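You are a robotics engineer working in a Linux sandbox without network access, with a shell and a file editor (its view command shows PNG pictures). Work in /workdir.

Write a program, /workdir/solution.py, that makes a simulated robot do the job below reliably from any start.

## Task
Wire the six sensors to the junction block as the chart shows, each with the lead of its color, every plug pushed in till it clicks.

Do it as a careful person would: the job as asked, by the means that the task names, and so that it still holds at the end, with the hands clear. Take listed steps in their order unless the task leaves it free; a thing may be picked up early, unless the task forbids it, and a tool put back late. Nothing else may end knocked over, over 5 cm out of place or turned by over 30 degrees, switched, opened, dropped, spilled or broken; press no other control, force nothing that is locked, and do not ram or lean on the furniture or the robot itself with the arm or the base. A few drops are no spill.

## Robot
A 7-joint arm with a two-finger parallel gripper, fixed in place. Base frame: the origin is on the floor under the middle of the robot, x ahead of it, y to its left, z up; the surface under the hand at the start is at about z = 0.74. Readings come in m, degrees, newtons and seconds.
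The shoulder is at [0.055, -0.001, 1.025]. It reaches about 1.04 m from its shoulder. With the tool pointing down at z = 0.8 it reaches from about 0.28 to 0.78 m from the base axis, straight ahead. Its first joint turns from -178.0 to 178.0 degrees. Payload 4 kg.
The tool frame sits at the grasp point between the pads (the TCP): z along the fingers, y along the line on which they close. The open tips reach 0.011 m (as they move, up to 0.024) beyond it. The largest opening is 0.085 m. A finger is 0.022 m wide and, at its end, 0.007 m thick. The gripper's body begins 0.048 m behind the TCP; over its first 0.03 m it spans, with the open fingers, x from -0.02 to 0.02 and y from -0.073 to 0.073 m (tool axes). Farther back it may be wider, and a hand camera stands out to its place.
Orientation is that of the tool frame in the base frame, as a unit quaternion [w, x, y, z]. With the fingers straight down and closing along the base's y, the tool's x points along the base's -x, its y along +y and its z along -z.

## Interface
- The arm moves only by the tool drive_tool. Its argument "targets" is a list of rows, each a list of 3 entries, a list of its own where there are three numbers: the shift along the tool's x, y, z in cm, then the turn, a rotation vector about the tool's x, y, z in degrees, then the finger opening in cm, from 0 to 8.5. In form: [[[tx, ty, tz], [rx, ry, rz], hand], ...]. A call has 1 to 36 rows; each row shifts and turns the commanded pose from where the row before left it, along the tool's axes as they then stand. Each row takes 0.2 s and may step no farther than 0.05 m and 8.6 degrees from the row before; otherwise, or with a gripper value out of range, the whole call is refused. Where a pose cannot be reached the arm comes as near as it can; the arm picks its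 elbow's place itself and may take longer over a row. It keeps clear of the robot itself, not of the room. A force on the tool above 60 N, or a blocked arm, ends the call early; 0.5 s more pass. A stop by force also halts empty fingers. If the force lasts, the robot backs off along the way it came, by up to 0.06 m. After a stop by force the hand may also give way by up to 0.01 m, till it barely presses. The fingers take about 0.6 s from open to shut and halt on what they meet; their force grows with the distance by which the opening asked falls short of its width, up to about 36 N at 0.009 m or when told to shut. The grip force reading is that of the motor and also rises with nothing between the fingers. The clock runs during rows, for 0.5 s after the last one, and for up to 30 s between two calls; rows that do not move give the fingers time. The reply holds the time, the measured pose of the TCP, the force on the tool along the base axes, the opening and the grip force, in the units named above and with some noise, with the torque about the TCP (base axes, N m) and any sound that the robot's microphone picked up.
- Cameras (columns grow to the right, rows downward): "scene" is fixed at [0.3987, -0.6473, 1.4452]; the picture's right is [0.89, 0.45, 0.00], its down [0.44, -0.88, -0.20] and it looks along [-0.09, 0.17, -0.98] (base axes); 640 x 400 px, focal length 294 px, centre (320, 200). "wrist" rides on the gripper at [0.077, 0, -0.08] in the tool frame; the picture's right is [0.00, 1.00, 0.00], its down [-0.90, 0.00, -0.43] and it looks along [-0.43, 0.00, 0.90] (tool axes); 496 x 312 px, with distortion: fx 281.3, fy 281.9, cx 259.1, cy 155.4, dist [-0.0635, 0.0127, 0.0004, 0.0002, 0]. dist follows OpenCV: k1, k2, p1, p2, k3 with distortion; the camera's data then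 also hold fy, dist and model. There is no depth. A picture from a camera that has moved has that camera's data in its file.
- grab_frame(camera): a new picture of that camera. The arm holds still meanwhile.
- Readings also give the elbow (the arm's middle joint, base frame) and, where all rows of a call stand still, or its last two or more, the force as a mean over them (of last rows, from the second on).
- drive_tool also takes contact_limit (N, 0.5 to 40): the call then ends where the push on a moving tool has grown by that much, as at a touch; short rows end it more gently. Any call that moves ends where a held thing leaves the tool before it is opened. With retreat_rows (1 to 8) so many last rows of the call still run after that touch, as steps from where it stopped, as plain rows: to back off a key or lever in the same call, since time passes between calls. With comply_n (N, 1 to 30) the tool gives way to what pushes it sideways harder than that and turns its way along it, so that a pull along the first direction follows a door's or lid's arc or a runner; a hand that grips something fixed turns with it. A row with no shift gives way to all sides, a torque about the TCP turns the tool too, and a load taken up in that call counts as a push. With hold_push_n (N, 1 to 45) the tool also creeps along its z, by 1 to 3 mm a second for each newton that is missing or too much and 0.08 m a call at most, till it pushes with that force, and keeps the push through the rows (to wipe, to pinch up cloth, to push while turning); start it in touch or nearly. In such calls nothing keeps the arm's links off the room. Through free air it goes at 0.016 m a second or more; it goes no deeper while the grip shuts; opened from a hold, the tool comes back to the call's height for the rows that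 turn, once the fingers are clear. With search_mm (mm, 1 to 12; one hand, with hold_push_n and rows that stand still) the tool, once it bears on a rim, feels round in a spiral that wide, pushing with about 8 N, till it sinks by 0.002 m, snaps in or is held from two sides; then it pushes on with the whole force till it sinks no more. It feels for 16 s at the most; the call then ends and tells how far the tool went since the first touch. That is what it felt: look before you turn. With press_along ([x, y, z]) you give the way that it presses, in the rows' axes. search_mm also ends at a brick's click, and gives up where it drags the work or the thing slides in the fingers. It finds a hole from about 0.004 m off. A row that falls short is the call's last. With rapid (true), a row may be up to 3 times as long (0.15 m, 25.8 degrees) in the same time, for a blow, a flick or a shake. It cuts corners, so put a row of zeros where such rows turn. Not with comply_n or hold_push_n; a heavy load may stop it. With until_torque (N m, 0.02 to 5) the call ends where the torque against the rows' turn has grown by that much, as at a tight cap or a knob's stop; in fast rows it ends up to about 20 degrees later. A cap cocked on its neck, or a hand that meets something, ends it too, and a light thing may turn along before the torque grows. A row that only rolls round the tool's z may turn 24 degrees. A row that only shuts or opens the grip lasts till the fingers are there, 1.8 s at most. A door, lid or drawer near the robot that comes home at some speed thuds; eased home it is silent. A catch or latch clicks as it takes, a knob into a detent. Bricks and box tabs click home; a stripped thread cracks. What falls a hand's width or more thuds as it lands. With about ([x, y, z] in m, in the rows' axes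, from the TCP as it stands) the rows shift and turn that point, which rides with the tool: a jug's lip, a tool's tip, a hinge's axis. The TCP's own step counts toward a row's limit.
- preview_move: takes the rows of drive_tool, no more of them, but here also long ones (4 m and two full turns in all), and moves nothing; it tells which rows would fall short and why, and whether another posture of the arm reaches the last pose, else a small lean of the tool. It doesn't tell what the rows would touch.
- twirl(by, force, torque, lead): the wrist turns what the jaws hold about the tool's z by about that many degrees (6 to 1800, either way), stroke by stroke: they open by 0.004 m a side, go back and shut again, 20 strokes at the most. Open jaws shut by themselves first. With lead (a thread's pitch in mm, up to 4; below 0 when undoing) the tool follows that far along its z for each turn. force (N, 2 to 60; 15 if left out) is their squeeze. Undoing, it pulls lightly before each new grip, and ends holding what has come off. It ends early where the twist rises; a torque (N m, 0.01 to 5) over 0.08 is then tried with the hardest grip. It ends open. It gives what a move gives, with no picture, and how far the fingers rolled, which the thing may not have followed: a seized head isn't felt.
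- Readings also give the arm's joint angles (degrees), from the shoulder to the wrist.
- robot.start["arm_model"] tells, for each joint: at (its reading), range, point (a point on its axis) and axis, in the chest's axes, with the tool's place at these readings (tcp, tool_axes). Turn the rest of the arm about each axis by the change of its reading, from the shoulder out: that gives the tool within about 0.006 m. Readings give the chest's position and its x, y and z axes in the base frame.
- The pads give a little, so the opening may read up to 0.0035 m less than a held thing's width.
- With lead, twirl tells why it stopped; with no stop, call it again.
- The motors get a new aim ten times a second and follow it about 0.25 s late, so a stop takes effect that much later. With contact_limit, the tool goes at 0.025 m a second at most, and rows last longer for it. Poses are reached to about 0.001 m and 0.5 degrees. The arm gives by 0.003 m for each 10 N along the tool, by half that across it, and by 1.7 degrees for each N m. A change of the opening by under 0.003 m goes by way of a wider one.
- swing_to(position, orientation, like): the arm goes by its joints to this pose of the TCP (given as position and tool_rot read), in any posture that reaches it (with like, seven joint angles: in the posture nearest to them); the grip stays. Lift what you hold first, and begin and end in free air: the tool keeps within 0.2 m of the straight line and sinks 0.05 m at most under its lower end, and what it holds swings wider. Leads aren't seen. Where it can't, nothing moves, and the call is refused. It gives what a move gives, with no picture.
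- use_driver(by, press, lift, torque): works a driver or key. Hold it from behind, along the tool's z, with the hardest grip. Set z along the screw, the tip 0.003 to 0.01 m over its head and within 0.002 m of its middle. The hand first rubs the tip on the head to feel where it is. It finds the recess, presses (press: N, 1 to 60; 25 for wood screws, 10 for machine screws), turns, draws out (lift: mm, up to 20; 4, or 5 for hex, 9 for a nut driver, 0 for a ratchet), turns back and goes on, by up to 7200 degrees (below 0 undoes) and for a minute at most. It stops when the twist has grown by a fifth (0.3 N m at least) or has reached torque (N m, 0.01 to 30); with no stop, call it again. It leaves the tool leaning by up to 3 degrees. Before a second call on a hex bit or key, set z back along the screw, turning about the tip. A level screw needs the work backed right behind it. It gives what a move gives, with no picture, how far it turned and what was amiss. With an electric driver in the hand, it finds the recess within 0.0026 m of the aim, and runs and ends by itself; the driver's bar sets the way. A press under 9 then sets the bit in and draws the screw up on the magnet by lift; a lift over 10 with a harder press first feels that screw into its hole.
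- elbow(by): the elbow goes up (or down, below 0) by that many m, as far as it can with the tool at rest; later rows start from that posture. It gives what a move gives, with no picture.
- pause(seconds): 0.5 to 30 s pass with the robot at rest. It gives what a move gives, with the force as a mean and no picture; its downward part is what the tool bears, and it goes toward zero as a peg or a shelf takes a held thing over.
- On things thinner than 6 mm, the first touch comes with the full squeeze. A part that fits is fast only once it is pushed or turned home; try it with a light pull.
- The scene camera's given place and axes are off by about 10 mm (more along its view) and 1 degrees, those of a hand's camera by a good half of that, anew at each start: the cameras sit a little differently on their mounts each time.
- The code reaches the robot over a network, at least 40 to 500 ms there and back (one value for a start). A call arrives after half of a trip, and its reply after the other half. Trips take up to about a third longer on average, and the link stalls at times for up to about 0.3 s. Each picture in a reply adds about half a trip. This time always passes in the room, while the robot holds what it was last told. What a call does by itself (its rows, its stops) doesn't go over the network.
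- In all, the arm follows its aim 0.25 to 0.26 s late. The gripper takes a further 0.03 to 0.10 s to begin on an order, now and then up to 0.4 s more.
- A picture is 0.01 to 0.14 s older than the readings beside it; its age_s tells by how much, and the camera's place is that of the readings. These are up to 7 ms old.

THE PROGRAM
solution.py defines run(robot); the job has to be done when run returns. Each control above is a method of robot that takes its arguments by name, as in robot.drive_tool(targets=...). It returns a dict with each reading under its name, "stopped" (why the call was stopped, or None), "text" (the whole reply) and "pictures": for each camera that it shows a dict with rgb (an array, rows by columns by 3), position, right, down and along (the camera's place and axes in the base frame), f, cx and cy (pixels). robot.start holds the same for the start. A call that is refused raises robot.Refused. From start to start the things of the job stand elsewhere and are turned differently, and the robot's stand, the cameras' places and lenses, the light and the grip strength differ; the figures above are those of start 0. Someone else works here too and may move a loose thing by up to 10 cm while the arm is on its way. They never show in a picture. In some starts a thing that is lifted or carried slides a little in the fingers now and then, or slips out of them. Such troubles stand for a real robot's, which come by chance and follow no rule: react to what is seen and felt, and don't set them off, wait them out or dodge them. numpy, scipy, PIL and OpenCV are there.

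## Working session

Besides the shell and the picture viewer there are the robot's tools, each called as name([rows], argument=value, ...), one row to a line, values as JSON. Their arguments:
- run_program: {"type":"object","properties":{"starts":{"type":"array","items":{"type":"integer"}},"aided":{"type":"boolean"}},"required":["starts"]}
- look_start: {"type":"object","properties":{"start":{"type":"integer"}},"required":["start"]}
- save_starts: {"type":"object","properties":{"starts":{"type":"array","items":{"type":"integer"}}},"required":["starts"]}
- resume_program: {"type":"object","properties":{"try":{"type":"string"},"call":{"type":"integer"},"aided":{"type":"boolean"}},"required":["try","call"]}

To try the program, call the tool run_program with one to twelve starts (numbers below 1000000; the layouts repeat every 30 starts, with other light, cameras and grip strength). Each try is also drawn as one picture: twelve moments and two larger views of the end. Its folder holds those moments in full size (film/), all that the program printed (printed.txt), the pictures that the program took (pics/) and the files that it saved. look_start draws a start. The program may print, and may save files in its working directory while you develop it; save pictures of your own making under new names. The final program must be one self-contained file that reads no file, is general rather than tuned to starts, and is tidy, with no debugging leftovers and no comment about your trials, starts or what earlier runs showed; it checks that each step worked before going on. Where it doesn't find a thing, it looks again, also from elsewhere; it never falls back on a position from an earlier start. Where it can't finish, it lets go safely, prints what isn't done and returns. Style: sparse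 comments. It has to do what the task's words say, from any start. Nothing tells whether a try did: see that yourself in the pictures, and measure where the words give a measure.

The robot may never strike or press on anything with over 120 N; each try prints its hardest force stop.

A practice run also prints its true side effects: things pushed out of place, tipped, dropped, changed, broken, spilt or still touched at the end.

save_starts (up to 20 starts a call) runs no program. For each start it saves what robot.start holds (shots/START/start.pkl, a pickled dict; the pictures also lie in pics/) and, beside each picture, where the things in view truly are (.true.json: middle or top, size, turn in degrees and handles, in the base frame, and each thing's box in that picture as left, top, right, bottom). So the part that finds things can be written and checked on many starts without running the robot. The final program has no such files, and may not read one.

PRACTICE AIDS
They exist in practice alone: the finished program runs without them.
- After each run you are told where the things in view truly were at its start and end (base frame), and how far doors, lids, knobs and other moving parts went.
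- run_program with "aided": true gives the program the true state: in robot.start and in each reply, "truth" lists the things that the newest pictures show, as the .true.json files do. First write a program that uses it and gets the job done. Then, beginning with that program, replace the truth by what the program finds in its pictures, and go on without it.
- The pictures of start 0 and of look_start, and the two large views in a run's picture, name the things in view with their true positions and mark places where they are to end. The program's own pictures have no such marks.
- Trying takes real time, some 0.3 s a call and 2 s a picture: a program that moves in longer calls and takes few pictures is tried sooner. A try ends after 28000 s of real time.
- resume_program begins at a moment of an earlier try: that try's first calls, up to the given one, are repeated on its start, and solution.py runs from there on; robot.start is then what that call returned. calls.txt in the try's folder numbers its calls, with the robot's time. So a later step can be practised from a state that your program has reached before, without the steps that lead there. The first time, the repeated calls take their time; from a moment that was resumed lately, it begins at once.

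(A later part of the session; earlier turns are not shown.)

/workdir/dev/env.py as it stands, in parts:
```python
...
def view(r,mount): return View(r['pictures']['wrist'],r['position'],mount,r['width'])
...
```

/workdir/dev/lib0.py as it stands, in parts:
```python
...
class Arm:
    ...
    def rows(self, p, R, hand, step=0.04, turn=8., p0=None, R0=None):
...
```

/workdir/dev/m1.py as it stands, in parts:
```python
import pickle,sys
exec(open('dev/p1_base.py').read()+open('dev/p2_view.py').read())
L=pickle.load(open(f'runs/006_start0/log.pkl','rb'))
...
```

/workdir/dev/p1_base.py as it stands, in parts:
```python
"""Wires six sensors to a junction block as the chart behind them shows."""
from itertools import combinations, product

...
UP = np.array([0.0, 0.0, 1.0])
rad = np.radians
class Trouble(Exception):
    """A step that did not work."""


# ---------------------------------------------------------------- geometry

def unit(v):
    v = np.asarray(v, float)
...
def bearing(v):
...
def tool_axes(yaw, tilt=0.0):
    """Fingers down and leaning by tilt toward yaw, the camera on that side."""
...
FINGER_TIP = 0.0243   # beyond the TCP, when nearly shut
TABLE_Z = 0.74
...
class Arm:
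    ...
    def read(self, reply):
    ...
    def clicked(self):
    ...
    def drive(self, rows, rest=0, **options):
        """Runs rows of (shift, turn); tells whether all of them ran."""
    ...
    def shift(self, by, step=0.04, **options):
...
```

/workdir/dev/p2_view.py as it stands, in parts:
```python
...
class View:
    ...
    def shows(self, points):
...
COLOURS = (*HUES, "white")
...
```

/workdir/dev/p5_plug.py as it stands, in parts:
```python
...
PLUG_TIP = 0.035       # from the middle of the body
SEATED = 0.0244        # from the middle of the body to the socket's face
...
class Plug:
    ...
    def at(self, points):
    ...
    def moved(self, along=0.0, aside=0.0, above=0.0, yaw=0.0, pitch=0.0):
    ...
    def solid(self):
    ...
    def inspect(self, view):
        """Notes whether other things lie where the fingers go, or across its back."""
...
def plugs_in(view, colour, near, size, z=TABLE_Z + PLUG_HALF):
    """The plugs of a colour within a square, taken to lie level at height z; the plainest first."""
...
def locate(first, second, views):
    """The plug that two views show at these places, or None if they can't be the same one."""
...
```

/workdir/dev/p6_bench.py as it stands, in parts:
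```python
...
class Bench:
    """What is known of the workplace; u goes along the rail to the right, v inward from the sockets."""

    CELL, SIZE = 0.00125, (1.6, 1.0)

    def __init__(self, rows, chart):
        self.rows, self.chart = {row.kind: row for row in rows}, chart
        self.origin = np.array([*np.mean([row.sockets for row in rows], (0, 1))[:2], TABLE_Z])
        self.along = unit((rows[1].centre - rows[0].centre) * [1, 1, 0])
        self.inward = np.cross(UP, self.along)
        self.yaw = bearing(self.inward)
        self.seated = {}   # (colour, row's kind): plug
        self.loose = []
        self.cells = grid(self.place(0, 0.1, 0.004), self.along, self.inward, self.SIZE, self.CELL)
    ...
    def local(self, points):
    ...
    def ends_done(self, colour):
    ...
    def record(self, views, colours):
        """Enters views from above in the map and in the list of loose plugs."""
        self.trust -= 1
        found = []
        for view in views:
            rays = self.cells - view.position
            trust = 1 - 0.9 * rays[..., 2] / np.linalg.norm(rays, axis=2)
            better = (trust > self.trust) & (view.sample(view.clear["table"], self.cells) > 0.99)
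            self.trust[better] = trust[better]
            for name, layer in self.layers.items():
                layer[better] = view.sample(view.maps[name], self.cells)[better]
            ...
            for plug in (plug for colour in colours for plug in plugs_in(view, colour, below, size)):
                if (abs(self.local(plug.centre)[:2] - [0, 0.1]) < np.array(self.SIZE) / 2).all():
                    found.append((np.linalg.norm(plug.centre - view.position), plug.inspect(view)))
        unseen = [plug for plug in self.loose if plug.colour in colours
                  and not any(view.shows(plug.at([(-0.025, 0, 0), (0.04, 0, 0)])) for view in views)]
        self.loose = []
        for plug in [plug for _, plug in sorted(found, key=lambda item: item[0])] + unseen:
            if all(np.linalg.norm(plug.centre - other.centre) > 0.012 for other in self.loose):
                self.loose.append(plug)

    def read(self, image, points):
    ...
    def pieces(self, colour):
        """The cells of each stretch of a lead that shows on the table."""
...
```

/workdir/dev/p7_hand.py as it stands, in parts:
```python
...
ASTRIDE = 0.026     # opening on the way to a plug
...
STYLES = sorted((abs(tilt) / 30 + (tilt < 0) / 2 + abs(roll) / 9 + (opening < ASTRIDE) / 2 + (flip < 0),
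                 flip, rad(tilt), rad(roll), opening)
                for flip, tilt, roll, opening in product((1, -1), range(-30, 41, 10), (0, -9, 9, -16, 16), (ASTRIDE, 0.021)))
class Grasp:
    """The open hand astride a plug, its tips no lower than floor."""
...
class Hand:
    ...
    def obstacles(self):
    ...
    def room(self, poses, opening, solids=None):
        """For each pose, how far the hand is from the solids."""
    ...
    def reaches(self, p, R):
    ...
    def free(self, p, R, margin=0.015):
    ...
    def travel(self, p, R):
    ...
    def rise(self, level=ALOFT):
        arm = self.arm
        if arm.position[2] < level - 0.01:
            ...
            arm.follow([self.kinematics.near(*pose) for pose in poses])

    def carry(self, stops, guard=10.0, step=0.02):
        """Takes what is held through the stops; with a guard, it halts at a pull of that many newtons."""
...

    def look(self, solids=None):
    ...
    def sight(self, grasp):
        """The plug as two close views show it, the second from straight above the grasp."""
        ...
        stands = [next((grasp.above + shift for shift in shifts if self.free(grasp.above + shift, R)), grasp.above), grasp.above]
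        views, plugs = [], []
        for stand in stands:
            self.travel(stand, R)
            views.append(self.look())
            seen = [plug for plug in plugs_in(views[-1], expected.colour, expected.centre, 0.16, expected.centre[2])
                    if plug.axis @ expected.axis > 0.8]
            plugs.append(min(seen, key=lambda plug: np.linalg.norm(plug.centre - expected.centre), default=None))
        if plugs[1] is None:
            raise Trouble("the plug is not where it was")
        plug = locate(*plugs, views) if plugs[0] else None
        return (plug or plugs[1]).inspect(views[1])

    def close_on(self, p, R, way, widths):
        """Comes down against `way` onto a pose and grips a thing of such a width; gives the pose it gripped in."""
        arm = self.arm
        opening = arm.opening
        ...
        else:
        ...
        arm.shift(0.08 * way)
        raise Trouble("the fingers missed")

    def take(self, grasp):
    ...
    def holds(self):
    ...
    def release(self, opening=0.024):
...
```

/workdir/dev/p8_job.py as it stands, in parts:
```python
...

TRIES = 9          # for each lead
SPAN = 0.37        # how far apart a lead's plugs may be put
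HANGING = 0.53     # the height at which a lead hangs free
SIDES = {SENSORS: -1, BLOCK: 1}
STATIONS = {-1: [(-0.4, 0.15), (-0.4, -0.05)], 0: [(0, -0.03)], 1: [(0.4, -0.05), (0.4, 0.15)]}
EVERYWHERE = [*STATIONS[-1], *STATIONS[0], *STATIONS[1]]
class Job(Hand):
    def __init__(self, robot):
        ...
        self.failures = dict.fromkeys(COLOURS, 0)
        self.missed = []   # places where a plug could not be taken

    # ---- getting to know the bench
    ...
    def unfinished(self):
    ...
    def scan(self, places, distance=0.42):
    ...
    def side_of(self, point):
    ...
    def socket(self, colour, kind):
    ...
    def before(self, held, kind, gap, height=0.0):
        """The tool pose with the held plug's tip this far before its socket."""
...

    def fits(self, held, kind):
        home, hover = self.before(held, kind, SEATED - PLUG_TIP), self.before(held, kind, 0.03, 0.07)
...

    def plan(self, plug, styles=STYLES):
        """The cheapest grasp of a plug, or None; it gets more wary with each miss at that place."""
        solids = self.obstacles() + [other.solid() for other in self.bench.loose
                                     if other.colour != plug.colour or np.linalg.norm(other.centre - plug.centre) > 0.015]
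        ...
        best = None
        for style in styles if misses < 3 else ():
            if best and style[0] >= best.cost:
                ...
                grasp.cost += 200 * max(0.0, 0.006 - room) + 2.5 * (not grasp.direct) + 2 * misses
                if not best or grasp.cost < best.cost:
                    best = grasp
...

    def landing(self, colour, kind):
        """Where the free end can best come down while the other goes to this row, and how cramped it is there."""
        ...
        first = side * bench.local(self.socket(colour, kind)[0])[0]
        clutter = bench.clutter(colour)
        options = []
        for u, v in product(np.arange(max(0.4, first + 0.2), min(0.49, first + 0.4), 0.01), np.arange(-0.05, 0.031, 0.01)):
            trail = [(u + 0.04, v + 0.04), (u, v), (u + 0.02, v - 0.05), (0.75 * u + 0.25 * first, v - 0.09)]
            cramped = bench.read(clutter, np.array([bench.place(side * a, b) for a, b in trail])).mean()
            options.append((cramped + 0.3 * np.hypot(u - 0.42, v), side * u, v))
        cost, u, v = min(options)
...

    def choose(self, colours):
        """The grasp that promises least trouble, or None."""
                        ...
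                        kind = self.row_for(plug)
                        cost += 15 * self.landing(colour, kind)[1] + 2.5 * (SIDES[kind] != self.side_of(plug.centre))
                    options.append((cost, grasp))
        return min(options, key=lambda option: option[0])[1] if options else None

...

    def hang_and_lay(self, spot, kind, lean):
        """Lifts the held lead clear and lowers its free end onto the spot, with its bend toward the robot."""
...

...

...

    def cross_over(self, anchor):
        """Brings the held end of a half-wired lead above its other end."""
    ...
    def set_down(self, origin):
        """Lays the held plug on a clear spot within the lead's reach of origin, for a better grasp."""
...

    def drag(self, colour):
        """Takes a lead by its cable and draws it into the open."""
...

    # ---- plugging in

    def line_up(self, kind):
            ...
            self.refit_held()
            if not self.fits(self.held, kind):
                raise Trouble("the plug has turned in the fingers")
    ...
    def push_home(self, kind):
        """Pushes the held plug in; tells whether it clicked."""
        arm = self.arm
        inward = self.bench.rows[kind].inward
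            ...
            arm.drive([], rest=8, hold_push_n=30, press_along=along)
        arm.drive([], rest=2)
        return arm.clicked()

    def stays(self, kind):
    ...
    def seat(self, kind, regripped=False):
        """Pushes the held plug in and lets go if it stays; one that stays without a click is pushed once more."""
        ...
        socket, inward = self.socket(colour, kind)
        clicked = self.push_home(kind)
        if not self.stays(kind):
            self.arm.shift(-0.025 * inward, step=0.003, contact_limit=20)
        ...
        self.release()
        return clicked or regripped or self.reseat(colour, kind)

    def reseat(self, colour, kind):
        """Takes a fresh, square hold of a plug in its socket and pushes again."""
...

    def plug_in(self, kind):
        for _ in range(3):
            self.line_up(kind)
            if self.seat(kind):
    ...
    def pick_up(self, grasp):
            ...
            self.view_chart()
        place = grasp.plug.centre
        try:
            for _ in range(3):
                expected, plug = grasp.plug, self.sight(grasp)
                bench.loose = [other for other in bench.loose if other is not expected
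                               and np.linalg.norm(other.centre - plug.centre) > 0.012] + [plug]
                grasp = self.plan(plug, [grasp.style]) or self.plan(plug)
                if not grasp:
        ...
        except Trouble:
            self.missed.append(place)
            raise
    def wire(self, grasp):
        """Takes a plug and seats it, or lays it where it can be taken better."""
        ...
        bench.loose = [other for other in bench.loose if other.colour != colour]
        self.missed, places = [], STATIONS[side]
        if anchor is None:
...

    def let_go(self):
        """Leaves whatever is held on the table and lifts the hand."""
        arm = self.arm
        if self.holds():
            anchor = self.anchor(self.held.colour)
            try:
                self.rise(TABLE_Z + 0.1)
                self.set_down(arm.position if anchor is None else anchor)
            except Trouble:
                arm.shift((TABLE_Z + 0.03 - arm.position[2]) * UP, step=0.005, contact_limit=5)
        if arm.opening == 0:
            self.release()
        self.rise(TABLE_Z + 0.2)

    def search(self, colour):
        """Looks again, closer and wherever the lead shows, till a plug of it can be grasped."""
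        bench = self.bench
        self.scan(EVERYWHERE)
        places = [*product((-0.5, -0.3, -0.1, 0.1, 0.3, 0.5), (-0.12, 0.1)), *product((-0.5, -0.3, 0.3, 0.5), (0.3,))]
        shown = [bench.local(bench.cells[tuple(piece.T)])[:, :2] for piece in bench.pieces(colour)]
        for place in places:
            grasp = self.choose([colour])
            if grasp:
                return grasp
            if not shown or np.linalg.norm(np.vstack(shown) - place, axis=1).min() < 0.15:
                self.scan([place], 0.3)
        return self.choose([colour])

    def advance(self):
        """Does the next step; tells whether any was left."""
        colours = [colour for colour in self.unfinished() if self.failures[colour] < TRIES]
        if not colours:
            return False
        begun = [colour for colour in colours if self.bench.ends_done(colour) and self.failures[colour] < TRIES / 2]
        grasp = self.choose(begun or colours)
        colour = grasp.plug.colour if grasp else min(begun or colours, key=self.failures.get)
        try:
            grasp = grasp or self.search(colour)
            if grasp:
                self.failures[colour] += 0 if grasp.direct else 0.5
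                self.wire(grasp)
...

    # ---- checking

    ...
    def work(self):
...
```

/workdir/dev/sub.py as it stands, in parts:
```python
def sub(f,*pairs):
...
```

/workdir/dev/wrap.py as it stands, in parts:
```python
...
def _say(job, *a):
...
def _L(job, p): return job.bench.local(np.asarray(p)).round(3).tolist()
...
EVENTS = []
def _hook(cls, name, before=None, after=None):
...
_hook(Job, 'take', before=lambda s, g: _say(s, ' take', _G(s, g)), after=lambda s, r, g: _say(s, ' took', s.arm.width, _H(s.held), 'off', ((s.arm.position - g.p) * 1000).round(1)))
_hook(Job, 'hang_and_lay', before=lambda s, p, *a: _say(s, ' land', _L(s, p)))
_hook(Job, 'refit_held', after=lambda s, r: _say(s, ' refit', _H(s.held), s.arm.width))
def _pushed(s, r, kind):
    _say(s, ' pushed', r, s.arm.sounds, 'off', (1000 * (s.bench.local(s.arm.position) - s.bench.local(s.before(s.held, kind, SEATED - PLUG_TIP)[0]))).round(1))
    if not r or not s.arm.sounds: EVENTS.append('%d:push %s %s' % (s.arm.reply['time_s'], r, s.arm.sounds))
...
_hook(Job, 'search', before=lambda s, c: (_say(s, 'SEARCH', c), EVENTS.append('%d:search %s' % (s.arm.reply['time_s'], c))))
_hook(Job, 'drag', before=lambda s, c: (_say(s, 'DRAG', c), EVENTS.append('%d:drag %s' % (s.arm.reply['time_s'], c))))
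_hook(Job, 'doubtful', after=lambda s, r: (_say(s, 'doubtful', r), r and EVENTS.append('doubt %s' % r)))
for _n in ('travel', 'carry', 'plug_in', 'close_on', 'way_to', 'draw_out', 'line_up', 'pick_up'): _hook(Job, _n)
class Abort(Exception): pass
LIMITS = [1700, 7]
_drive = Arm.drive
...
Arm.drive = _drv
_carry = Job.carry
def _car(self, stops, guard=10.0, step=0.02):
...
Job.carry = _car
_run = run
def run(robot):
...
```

```bash
cd /workdir/dev; python3 - <<'E'
from sub import sub
sub('p1_base.py','''    """A step that did not work."""
''','''    """A step that did not work."""


class Empty(Trouble):
    """The fingers closed on nothing."""
''')
sub('p6_bench.py',
'''    CELL, SIZE = 0.00125, (1.6, 1.0)
''','''    CELL, SIZE = 0.00125, (1.6, 1.0)
    FRONT = -0.19   # colours nearer the robot than this are floor markings
''',
'''                if (abs(self.local(plug.centre)[:2] - [0, 0.1]) < np.array(self.SIZE) / 2).all():
                    found.append((np.linalg.norm(plug.centre - view.position), plug.inspect(view)))
        unseen = [plug for plug in self.loose if plug.colour in colours
                  and not any(view.shows(plug.at([(-0.025, 0, 0), (0.04, 0, 0)])) for view in views)]
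        self.loose = []
        for plug in [plug for _, plug in sorted(found, key=lambda item: item[0])] + unseen:
            if all(np.linalg.norm(plug.centre - other.centre) > 0.012 for other in self.loose):
                self.loose.append(plug)
''','''                u, v, _ = self.local(plug.centre)
                if abs(u) < 0.7 and self.FRONT < v < 0.55:
                    found.append((np.linalg.norm(plug.centre - view.position), plug.inspect(view)))
        for colour in COLOURS:
            self.layers[colour][:round((self.FRONT - 0.1 + self.SIZE[1] / 2) / self.CELL)] = 0
        self.loose = [plug for plug in self.loose if plug.colour in colours
                      and not any(view.shows(plug.at([(-0.025, 0, 0), (0.04, 0, 0)])) for view in views)]
        self.note([plug for _, plug in sorted(found, key=lambda item: item[0])])

    def note(self, plugs):
        """Adds loose plugs; of those in one place, the first counts."""
        known, self.loose = self.loose, []
        for plug in plugs + known:
            if all(np.linalg.norm(plug.centre - other.centre) > 0.012 for other in self.loose):
                self.loose.append(plug)
''')
sub('p7_hand.py',
('''        views, plugs = [], []
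        for stand in stands:''','''    def close_on('''),
'''        views, plugs = [], []
        for stand in stands:
            self.travel(stand, R)
            views.append(self.look())
            seen = plugs_in(views[-1], expected.colour, expected.centre, 0.16, expected.centre[2])
            plugs.append(min((plug for plug in seen if plug.axis @ expected.axis > 0.8),
                             key=lambda plug: np.linalg.norm(plug.centre - expected.centre), default=None))
        self.bench.loose.remove(expected)
        if plugs[1] is None:
            raise Trouble("the plug is not where it was")
        plug = plugs[0] and locate(*plugs, views) or plugs[1]
        self.bench.note([plug.inspect(views[1])] + [other for other in seen if other is not plugs[1]])
        return plug

''',
'''        raise Trouble("the fingers missed")''','''        raise Trouble("the fingers caught too much") if too_wide else Empty("the fingers missed")''',
'def carry(self, stops, guard=10.0, step=0.02):','def carry(self, stops, guard=6.0, step=0.02):')
sub('p8_job.py',
'TRIES = 9 ','TRIES = 10',
"        self.missed = []   # places where a plug could not be taken\n","        self.missed = {colour: [] for colour in COLOURS}   # places where a plug could not be taken\n",
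('''    def fits(self''','''    def plan('''),
'''    def fits(self, held, kind, margin=0.004):
        home, hover = self.before(held, kind, SEATED - PLUG_TIP), self.before(held, kind, 0.03, 0.07)
        return held.axis[0] > 0.7 and self.room([home], 0.024)[0] > margin and self.reaches(*home) and self.reaches(*hover)

''',
('''        solids = self.obstacles() + [other.solid()''','''        floor = '''),
'''        solids = self.obstacles() + [other.solid() for other in self.bench.loose if other is not plug]
        misses = sum(np.linalg.norm(plug.centre - place) < 0.015 for place in self.missed[plug.colour])
        begun = bool(self.bench.ends_done(plug.colour))
''',
'''in styles if misses < 3 else ():''','''in styles if misses < 3 - begun else ():''',
'''                if not best or grasp.cost < best.cost:''','''                if (grasp.direct or not begun) and (not best or grasp.cost < best.cost):''',
'''        clutter = bench.clutter(colour)
        options = []
''','''        clutter = bench.clutter(colour)
        best_u, best_v = ((0.42, -0.01), (0.45, -0.04), (0.44, 0.02))[self.failures[colour] % 3]
        options = []
''',
'''            options.append((cramped + 0.3 * np.hypot(u - 0.42, v), side * u, v))''','''            options.append((cramped + 0.3 * np.hypot(u - best_u, v - best_v), side * u, v))''',
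'''                        cost += 15 * self.landing(colour, kind)[1] + 2.5 * (SIDES[kind] != self.side_of(plug.centre))
''','''                        cost += 20 * self.landing(colour, kind)[1] + 2.5 * (SIDES[kind] != self.side_of(plug.centre))
                        cost += 8 * min(abs(self.bench.local(plug.centre)[0]), 0.36)
''',
('''    def hang_and_lay(''','''    def cross_over('''),
'''    def hang(self, foot, lean):
        """Lifts the held lead till it hangs free above a place."""
        arm = self.arm
        height = HANGING + OVER_RAIL * (abs(self.bench.local(foot)[0]) < 0.34)
        foot = np.array([*foot[:2], TABLE_Z])
        self.carry([(arm.position + 0.05 * UP, arm.axes), (foot + 0.24 * UP, arm.axes),
                    (foot + height * UP, tool_axes(bearing(foot), lean + rad(40)))])

    def lay(self, kind, lean):
        """Lowers the hanging lead's free end onto the table, its bend toward the robot; gives that place."""
        bench, side = self.bench, SIDES[kind]
        spot, _ = self.landing(self.held.colour, kind)
        u, v, _ = bench.local(spot)
        first = bench.local(self.socket(self.held.colour, kind)[0])[0]

        def pose(u, v, height, pitch, yaw):
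            return bench.place(u, v, height), tool_axes(bench.yaw + side * rad(yaw), lean + rad(pitch))

        if self.side_of(self.arm.position) != side:
            self.carry([pose(way * side * 0.28, 0, HANGING + OVER_RAIL, 25, 0) for way in (-1, 1)], guard=None, step=0.016)
        if abs(bench.local(self.arm.position)[0]) < 0.34:
            self.carry([pose(side * 0.38, v, HANGING + OVER_RAIL, 30, 20)], guard=None, step=0.012)
        self.carry([pose(u, v, HANGING, 40, 35)], guard=None, step=0.012)
        self.arm.drive([], rest=5)
        self.carry([pose(u - side * 0.05, v - 0.02, 0.3, 40, 35)], guard=None, step=0.012)
        self.carry([pose(first + side * 0.08, -0.08, 0.2, 0, 17)], guard=None)
        return spot

''',
'''HANGING = 0.53     # the height at which a lead hangs free
''','''HANGING = 0.53     # the height at which a lead hangs free
OVER_RAIL = 0.07   # and how much more it needs to clear the rail
''',
('''    def drag(self''','''    # ---- plugging in'''),
'''    def grip_cable(self, colour):
        """Grips a loose lead far from its plugs, where it lies by itself."""
        bench = self.bench
        cells = tuple(np.vstack(bench.pieces(colour) + [np.zeros((0, 2), int)]).T)
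        points = bench.cells[cells]
        cost = 3 * bench.clutter(colour)[cells] + np.random.default_rng(self.failures[colour]).uniform(0, 0.05, len(points))
        for plug in bench.loose:
            cost -= (plug.colour == colour) * np.minimum(np.linalg.norm(points - plug.centre, axis=1), 0.22)
        self.arm.opening = ASTRIDE
        for k in np.argsort(cost)[:1500:5]:
            around = points[np.linalg.norm(points - points[k], axis=1) < 0.016]
            middle = around.mean(0)
            spread, axes = np.linalg.eigh(np.cov((around - middle)[:, :2].T, bias=True))
            beside = bench.read(bench.layers["table"], middle + 0.014 * np.outer((-1, 1), [*axes[:, 0], 0]))
            if spread[0] > 0.0025 ** 2 or spread[1] < 0.007 ** 2 or beside.min() < 0.5:
                continue
            outward = axes[:, 1] * np.sign(axes[:, 1] @ middle[:2])
            for tilt, way in product(rad(np.array([0, 15, 30])), (1, -1)):
                R = tool_axes(bearing(way * outward), way * tilt)
                p = np.array([*middle[:2], TABLE_Z + 0.001 + 0.011 * np.sin(tilt)]) - FINGER_TIP * R[:, 2]
                if self.free(p, R, 0.004) and self.free(p - 0.07 * R[:, 2], R, 0.004):
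                    return self.close_on(p, R, -R[:, 2], (0.001, 0.009))
        raise Trouble("the lead offers no hold")

    def lay_out(self, colour):
        """Lifts a loose lead by its cable and lays it on a clear strip, its plugs away from the robot."""
        arm, bench = self.arm, self.bench
        self.grip_cable(colour)
        side, clutter = self.side_of(arm.position), bench.clutter(colour)
        strips = [np.linspace(bench.place(side * u, v + 0.04), bench.place(side * u, v - 0.2), 9)
                  for u, v in product(np.arange(0.38, 0.5, 0.02), (0.08, 0.11, 0.14))]
        strip = min(strips, key=lambda strip: bench.read(clutter, strip).mean() + 0.1 * abs(side * bench.local(strip[0])[0] - 0.43))
        R = tool_axes(bench.yaw + side * rad(60))
        self.carry([(arm.position + 0.05 * UP, arm.axes), (arm.position + 0.42 * UP, arm.axes)])
        self.carry([(strip[1] + 0.42 * UP, R), (strip[1] + 0.3 * UP, R)], guard=None, step=0.012)
        self.carry([(strip[-3] + 0.13 * UP, R), (strip[-1] + 0.035 * UP, R)])
        self.release()

''',
'''            if not self.fits(self.held, kind):''','''            if not self.fits(self.held, kind, -0.002):''',
'''        """Pushes the held plug in; tells whether it clicked."""
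        arm = self.arm''','''        arm = self.arm''',
'''        arm.drive([], rest=2)
        return arm.clicked()
''','''        arm.drive([], rest=2)
''',
'''        clicked = self.push_home(kind)
''','''        self.push_home(kind)
''',
'''        return clicked or regripped or self.reseat(colour, kind)
''','''        return self.arm.clicked() or regripped or self.reseat(colour, kind)
''',
('''    def reseat(self''','''    def plug_in('''),
'''    def take_seated(self, colour, kind):
        plug = self.bench.seated[colour, kind]
        try:
            self.take(Grasp(plug.moved(along=-0.001), STYLES[0], TABLE_Z))
        except Empty:
            del self.bench.seated[colour, kind]
            raise
        del self.bench.seated[colour, kind]
        self.held = self.held.moved(along=0.001)

    def reseat(self, colour, kind):
        """Takes a fresh, square hold of a plug in its socket and pushes again."""
        self.take_seated(colour, kind)
        return self.seat(kind, regripped=True)

''',
'''    def plug_in(self, kind):
        for _ in range(3):''','''    def plug_in(self, kind):
        self.carry([self.before(self.held, kind, 0.05, 0.13), self.before(self.held, kind, 0.03, 0.07)])
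        for _ in range(3):''',
('''                expected, plug = grasp.plug, self.sight(grasp)''','''                grasp = self.plan(plug, [grasp'''),
'''                expected, plug = grasp.plug, self.sight(grasp)
''',
'''        place = grasp.plug.centre
''','''        colour, place = grasp.plug.colour, grasp.plug.centre
''',
'''            self.missed.append(place)''','''            self.missed[colour].append(place)''',
('''        self.missed, places = [], STATIONS[side]''','''    def let_go('''),
'''        places = STATIONS[side]
        if anchor is None:
            self.hang(grasp.plug.at([-0.07, 0, 0]), grasp.style[2])
            anchor = self.lay(kind, grasp.style[2])
            places = (SIDES[kind] != side) * places + [bench.local(anchor)[:2]]
        else:
            self.cross_over(anchor)
        if grasp.direct:
            self.plug_in(kind)
        else:
            places = [bench.local(self.set_down(anchor))[:2], *places]
        self.scan(places)

    def start_over(self, colour):
        """Pulls a half-wired lead out again and lays its free end anew."""
        bench, kind = self.bench, self.bench.ends_done(colour)[0]
        self.take_seated(colour, kind)
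        self.arm.shift(-0.03 * bench.rows[kind].inward, step=0.002, contact_limit=20)
        bench.loose = [other for other in bench.loose if other.colour != colour]
        self.missed[colour] = []
        self.hang(bench.place(SIDES[kind] * 0.31, -0.06), 0.0)
        spot = self.lay(kind, 0.0)
        self.plug_in(kind)
        self.scan([bench.local(spot)[:2]])

''',
('''    def let_go(self):''','''    # ---- checking'''),
'''    def let_go(self):
        """Leaves whatever is held on the table and lifts the hand."""
        arm = self.arm
        if self.holds():
            anchor = self.anchor(self.held.colour)
            with suppress(Trouble):
                self.rise(TABLE_Z + 0.1)
                self.set_down(arm.position if anchor is None else anchor)
        if arm.opening == 0:
            if arm.width > 0.001:
                arm.shift((TABLE_Z + 0.03 - arm.position[2]) * UP, step=0.005, contact_limit=5)
            self.release()
        self.rise(TABLE_Z + 0.2)

    def search(self, colour):
        """Looks again, closer and wherever the lead shows, till a plug of it can be grasped."""
        bench, done = self.bench, self.bench.ends_done(colour)
        if done:
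            self.scan([(SIDES[done[0]] * 0.36, -0.02)], 0.3)
            self.scan(STATIONS[SIDES[done[0]]])
            return self.choose([colour])
        self.scan(EVERYWHERE)
        places = [*product((-0.5, -0.3, -0.1, 0.1, 0.3, 0.5), (-0.1, 0.1)), *product((-0.5, -0.3, 0.3, 0.5), (0.3,))]
        shown = [bench.local(bench.cells[tuple(piece.T)])[:, :2] for piece in bench.pieces(colour)]
        for place in places:
            grasp = self.choose([colour])
            if grasp:
                return grasp
            if not shown or np.linalg.norm(np.vstack(shown) - place, axis=1).min() < 0.12:
                self.scan([place], 0.3)
        return self.choose([colour])

    def advance(self):
        """Does the next step; tells whether any was left."""
        colours = [colour for colour in self.unfinished() if self.failures[colour] < TRIES]
        colours = [colour for colour in colours if self.bench.ends_done(colour)] or colours
        if not colours:
            return False
        grasp = self.choose(colours)
        colour = grasp.plug.colour if grasp else min(colours, key=self.failures.get)
        try:
            grasp = grasp or self.search(colour)
            self.failures[colour] += not (grasp and grasp.direct)
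            if grasp:
                self.wire(grasp)
            elif self.bench.ends_done(colour):
                self.start_over(colour)
            else:
                self.lay_out(colour)
                self.scan(STATIONS[self.side_of(self.arm.position)])
        except Trouble:
            self.failures[colour] += 1
            self.let_go()
            self.scan(EVERYWHERE)
        return True

''')
sub('p1_base.py','from itertools import','from contextlib import suppress\nfrom itertools import')
sub('wrap.py',
"_hook(Job, 'hang_and_lay', before=lambda s, p, *a: _say(s, ' land', _L(s, p)))","_hook(Job, 'lay', after=lambda s, r, *a: _say(s, ' laid', _L(s, r)))\n_hook(Job, 'start_over', before=lambda s, c: (_say(s, 'START OVER', c), EVENTS.append('%d:over %s' % (s.arm.reply['time_s'], c))))",
"_hook(Job, 'drag', before","_hook(Job, 'lay_out', before",
"'draw_out', ","'grip_cable', ",
"""    _say(s, ' pushed', r, s.arm""","""    r = s.arm.clicked()
    _say(s, ' pushed', r, s.arm""",
("_carry = Job.carry","_run = run"),"",
"LIMITS = [1700, 7]","LIMITS = [2000, 8]")
E
cd ..; dev/build.sh; python3 dev/t8.py | grep start | cut -c1-12,150-; sed -n '/def work/,/^def run/p' dev/p8_job.py
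```

```text
1727 solution.py
013_start22 
014_start2 {
014_start4 {
014_start7 {
014_start16 
014_start19 
014_start25 
    def work(self):
        self.prepare()
        for _ in range(3):
            self.scan(EVERYWHERE)
            while self.advance():
                pass
            for colour, kind in self.doubtful():
                try:
                    self.reseat(colour, kind) or self.plug_in(kind)
                except Trouble:
                    self.let_go()
            if all(self.failures[colour] >= TRIES for colour in self.unfinished()):
                break


def run(robot):
```

```bash
cd /workdir; ls; ls dev; wc -l dev/p*.py solution.py; cat dev/build.sh; cat dev/wrap.py
```

```text
dev
mont.py
pics
runs
shots
solution.py
start0
tmp
build.sh
e1.py
e2.py
e3.py
e4.py
e5.py
e6.py
e7.py
e8.py
e9.py
env.py
lg.py
lib0.py
m1.py
m2.py
m3.py
m4.py
m5.py
mkfast.py
mont.py
moves.py
p1_base.py
p2_view.py
p3_rail.py
p4_chart.py
p5_plug.py
p6_bench.py
p7_hand.py
p8_job.py
show.py
show.sh
sub.py
t1.py
t10.py
t2.py
t3.py
t4.py
t5.py
t6.py
t7.py
t8.py
t9.py
top.py
wrap.py
x_fast.py
x_lay.py
x_short.py
x_unplug.py
x_watch.py
   272 dev/p1_base.py
   159 dev/p2_view.py
   162 dev/p3_rail.py
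    93 dev/p4_chart.py
   165 dev/p5_plug.py
   105 dev/p6_bench.py
   214 dev/p7_hand.py
   475 dev/p8_job.py
  1727 solution.py
  3372 total
#!/bin/sh
cd /workdir
cat dev/p[1-8]_*.py > solution.py
[ "$1" = final ] || cat dev/wrap.py $1 >> solution.py
python3 -c "exec(open('solution.py').read())" && wc -l solution.py


# ======== development logging
import pickle, time, functools, traceback
LOG = dict(views=[], lines=[], maps=[])
def _say(job, *a):
    line = '%6.1f ' % job.arm.reply.get('time_s', 0) + ' '.join(str(x) for x in a)
    LOG['lines'].append(line)
def _L(job, p): return job.bench.local(np.asarray(p)).round(3).tolist()
def _P(job, p): return '%s%s y%d p%d b%.2f n%.2f%s%s' % (p.colour, _L(job, p.centre), np.degrees(wrap(bearing(p.axis) - job.bench.yaw)), np.degrees(np.arcsin(p.axis[2])), p.body, p.nose, ' crowded' * bool(p.crowded), ' covered' * bool(p.covered))
def _H(h): return 'c%s pitch%.1f yaw%.1f' % ((h.centre * 1000).round(1).tolist(), np.degrees(np.arcsin(h.axis[2])), np.degrees(np.arcsin(h.axis[1])))
def _G(job, g): return '%s flip%d tilt%d roll%d op%.3f cost%.1f %s' % (_P(job, g.plug), g.style[1], round(np.degrees(g.style[2])), round(np.degrees(g.style[3])), g.opening, g.cost, 'direct' if g.direct else 'INDIRECT')
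EVENTS = []
def _hook(cls, name, before=None, after=None):
    f = getattr(cls, name)
    @functools.wraps(f)
    def g(self, *a, **k):
        if before: before(self, *a, **k)
        try:
            r = f(self, *a, **k)
        except Trouble as t:
            if not hasattr(t, 'said'):
                t.said = 1
                _say(self, '!! TROUBLE in', name, t, '|', self.arm.reply.get('stopped'), '| w', self.arm.width, _L(self, self.arm.position) if self.bench else '', self.arm.reply['text'][-150:] if 'reach' in self.arm.reply['text'] else '')
                EVENTS.append('%d:%s:%s' % (self.arm.reply.get('time_s', 0), name, t))
            raise
        if after: after(self, r, *a, **k)
        return r
    setattr(cls, name, g)
_grab = Hand.look
def _look(self, solids=None):
    import inspect
    v = _grab(self, solids)
    tag = '/'.join(f.function for f in inspect.stack()[1:5] if f.function not in ('g', '<listcomp>', 'look_at'))
    LOG['views'].append((tag, self.arm.reply['time_s'], dict(rgb=cv2.imencode('.jpg', v.rgb, [1, 97, cv2.IMWRITE_JPEG_SAMPLING_FACTOR, cv2.IMWRITE_JPEG_SAMPLING_FACTOR_444])[1], **{k: x for k, x in v.__dict__.items() if k not in ('maps', 'clear', 'rgb')}),
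                         self.held and self.held.__dict__, list(self.bench.seated) if self.bench else []))
    _say(self, '   view', len(LOG['views']) - 1, tag, np.degrees(self.arm.joints).round().astype(int).tolist())
    return v
Hand.look = _look
_hook(Job, 'prepare', after=lambda s, r: (_say(s, 'prepared', s.wiring, s.mount.round(4)), LOG.update(mount=s.mount, rows=[r.values for r in s.bench.rows.values()], chart=(s.bench.chart.foot, s.bench.chart.yaw), wiring=s.wiring)))
_hook(Job, 'measure_rows', after=lambda s, r, a: r or EVENTS.append('survey failed'))
_hook(Job, 'scan', after=lambda s, r, *a: _say(s, 'scan', '; '.join(_P(s, p) for p in s.bench.loose)))
_hook(Job, 'wire', before=lambda s, g: _say(s, 'WIRE', _G(s, g), s.bench.ends_done(g.plug.colour)))
_hook(Job, 'sight', after=lambda s, r, g: _say(s, ' sight', _P(s, r)))
_hook(Job, 'take', before=lambda s, g: _say(s, ' take', _G(s, g)), after=lambda s, r, g: _say(s, ' took', s.arm.width, _H(s.held), 'off', ((s.arm.position - g.p) * 1000).round(1)))
_hook(Job, 'lay', after=lambda s, r, *a: _say(s, ' laid', _L(s, r)))
_hook(Job, 'start_over', before=lambda s, c: (_say(s, 'START OVER', c), EVENTS.append('%d:over %s' % (s.arm.reply['time_s'], c))))
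_hook(Job, 'refit_held', after=lambda s, r: _say(s, ' refit', _H(s.held), s.arm.width))
def _pushed(s, r, kind):
    r = s.arm.clicked()
    _say(s, ' pushed', r, s.arm.sounds, 'off', (1000 * (s.bench.local(s.arm.position) - s.bench.local(s.before(s.held, kind, SEATED - PLUG_TIP)[0]))).round(1))
    if not r or not s.arm.sounds: EVENTS.append('%d:push %s %s' % (s.arm.reply['time_s'], r, s.arm.sounds))
_hook(Job, 'push_home', after=_pushed)
_hook(Job, 'stays', after=lambda s, r, k: r or _say(s, ' did not stay'))
_hook(Job, 'reseat', before=lambda s, *a: (_say(s, 'RESEAT', a), EVENTS.append('%d:reseat' % s.arm.reply['time_s'])))
_hook(Job, 'set_down', after=lambda s, r, *a: (_say(s, ' set down', _L(s, r)), EVENTS.append('%d:setdown' % s.arm.reply['time_s'])))
_hook(Job, 'search', before=lambda s, c: (_say(s, 'SEARCH', c), EVENTS.append('%d:search %s' % (s.arm.reply['time_s'], c))))
_hook(Job, 'lay_out', before=lambda s, c: (_say(s, 'DRAG', c), EVENTS.append('%d:drag %s' % (s.arm.reply['time_s'], c))))
_hook(Job, 'doubtful', after=lambda s, r: (_say(s, 'doubtful', r), r and EVENTS.append('doubt %s' % r)))
for _n in ('travel', 'carry', 'plug_in', 'close_on', 'way_to', 'grip_cable', 'line_up', 'pick_up'): _hook(Job, _n)
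class Abort(Exception): pass
LIMITS = [2000, 8]
_drive = Arm.drive
def _drv(self, rows, rest=0, **o):
    if self.reply.get('time_s', 0) > LIMITS[0] or sum(e.count(':') > 1 for e in EVENTS) > LIMITS[1]: raise Abort()
    r = _drive(self, rows, rest, **o)
    if not r or 'hold_push_n' in o or self.reply.get('heard'):
        LOG['lines'].append('%6.1f      drive %s stop=%s heard=%s F=%s w=%s j=%s %s' % (self.reply['time_s'], {k: round(float(v)) for k, v in o.items() if k != 'press_along'}, str(self.reply['stopped'])[11:45], self.reply.get('heard'), self.force.tolist(), self.width, self.reply['joint angles'] if not r and not o else '', self.reply.get('the tool went since the first touch', '')))
    return r
Arm.drive = _drv
_run = run
def run(robot):
    t0 = time.process_time()
    try:
        _run(robot)
    except Abort:
        print('ABORTED')
    except Exception:
        print(traceback.format_exc()[-900:])
    print('cpu %.0f views %d' % (time.process_time() - t0, len(LOG['views'])), LOG['lines'][-1][:7], EVENTS)
    open('log.txt', 'w').write('\n'.join(LOG['lines']))
    pickle.dump(LOG, open('log.pkl', 'wb'))
```

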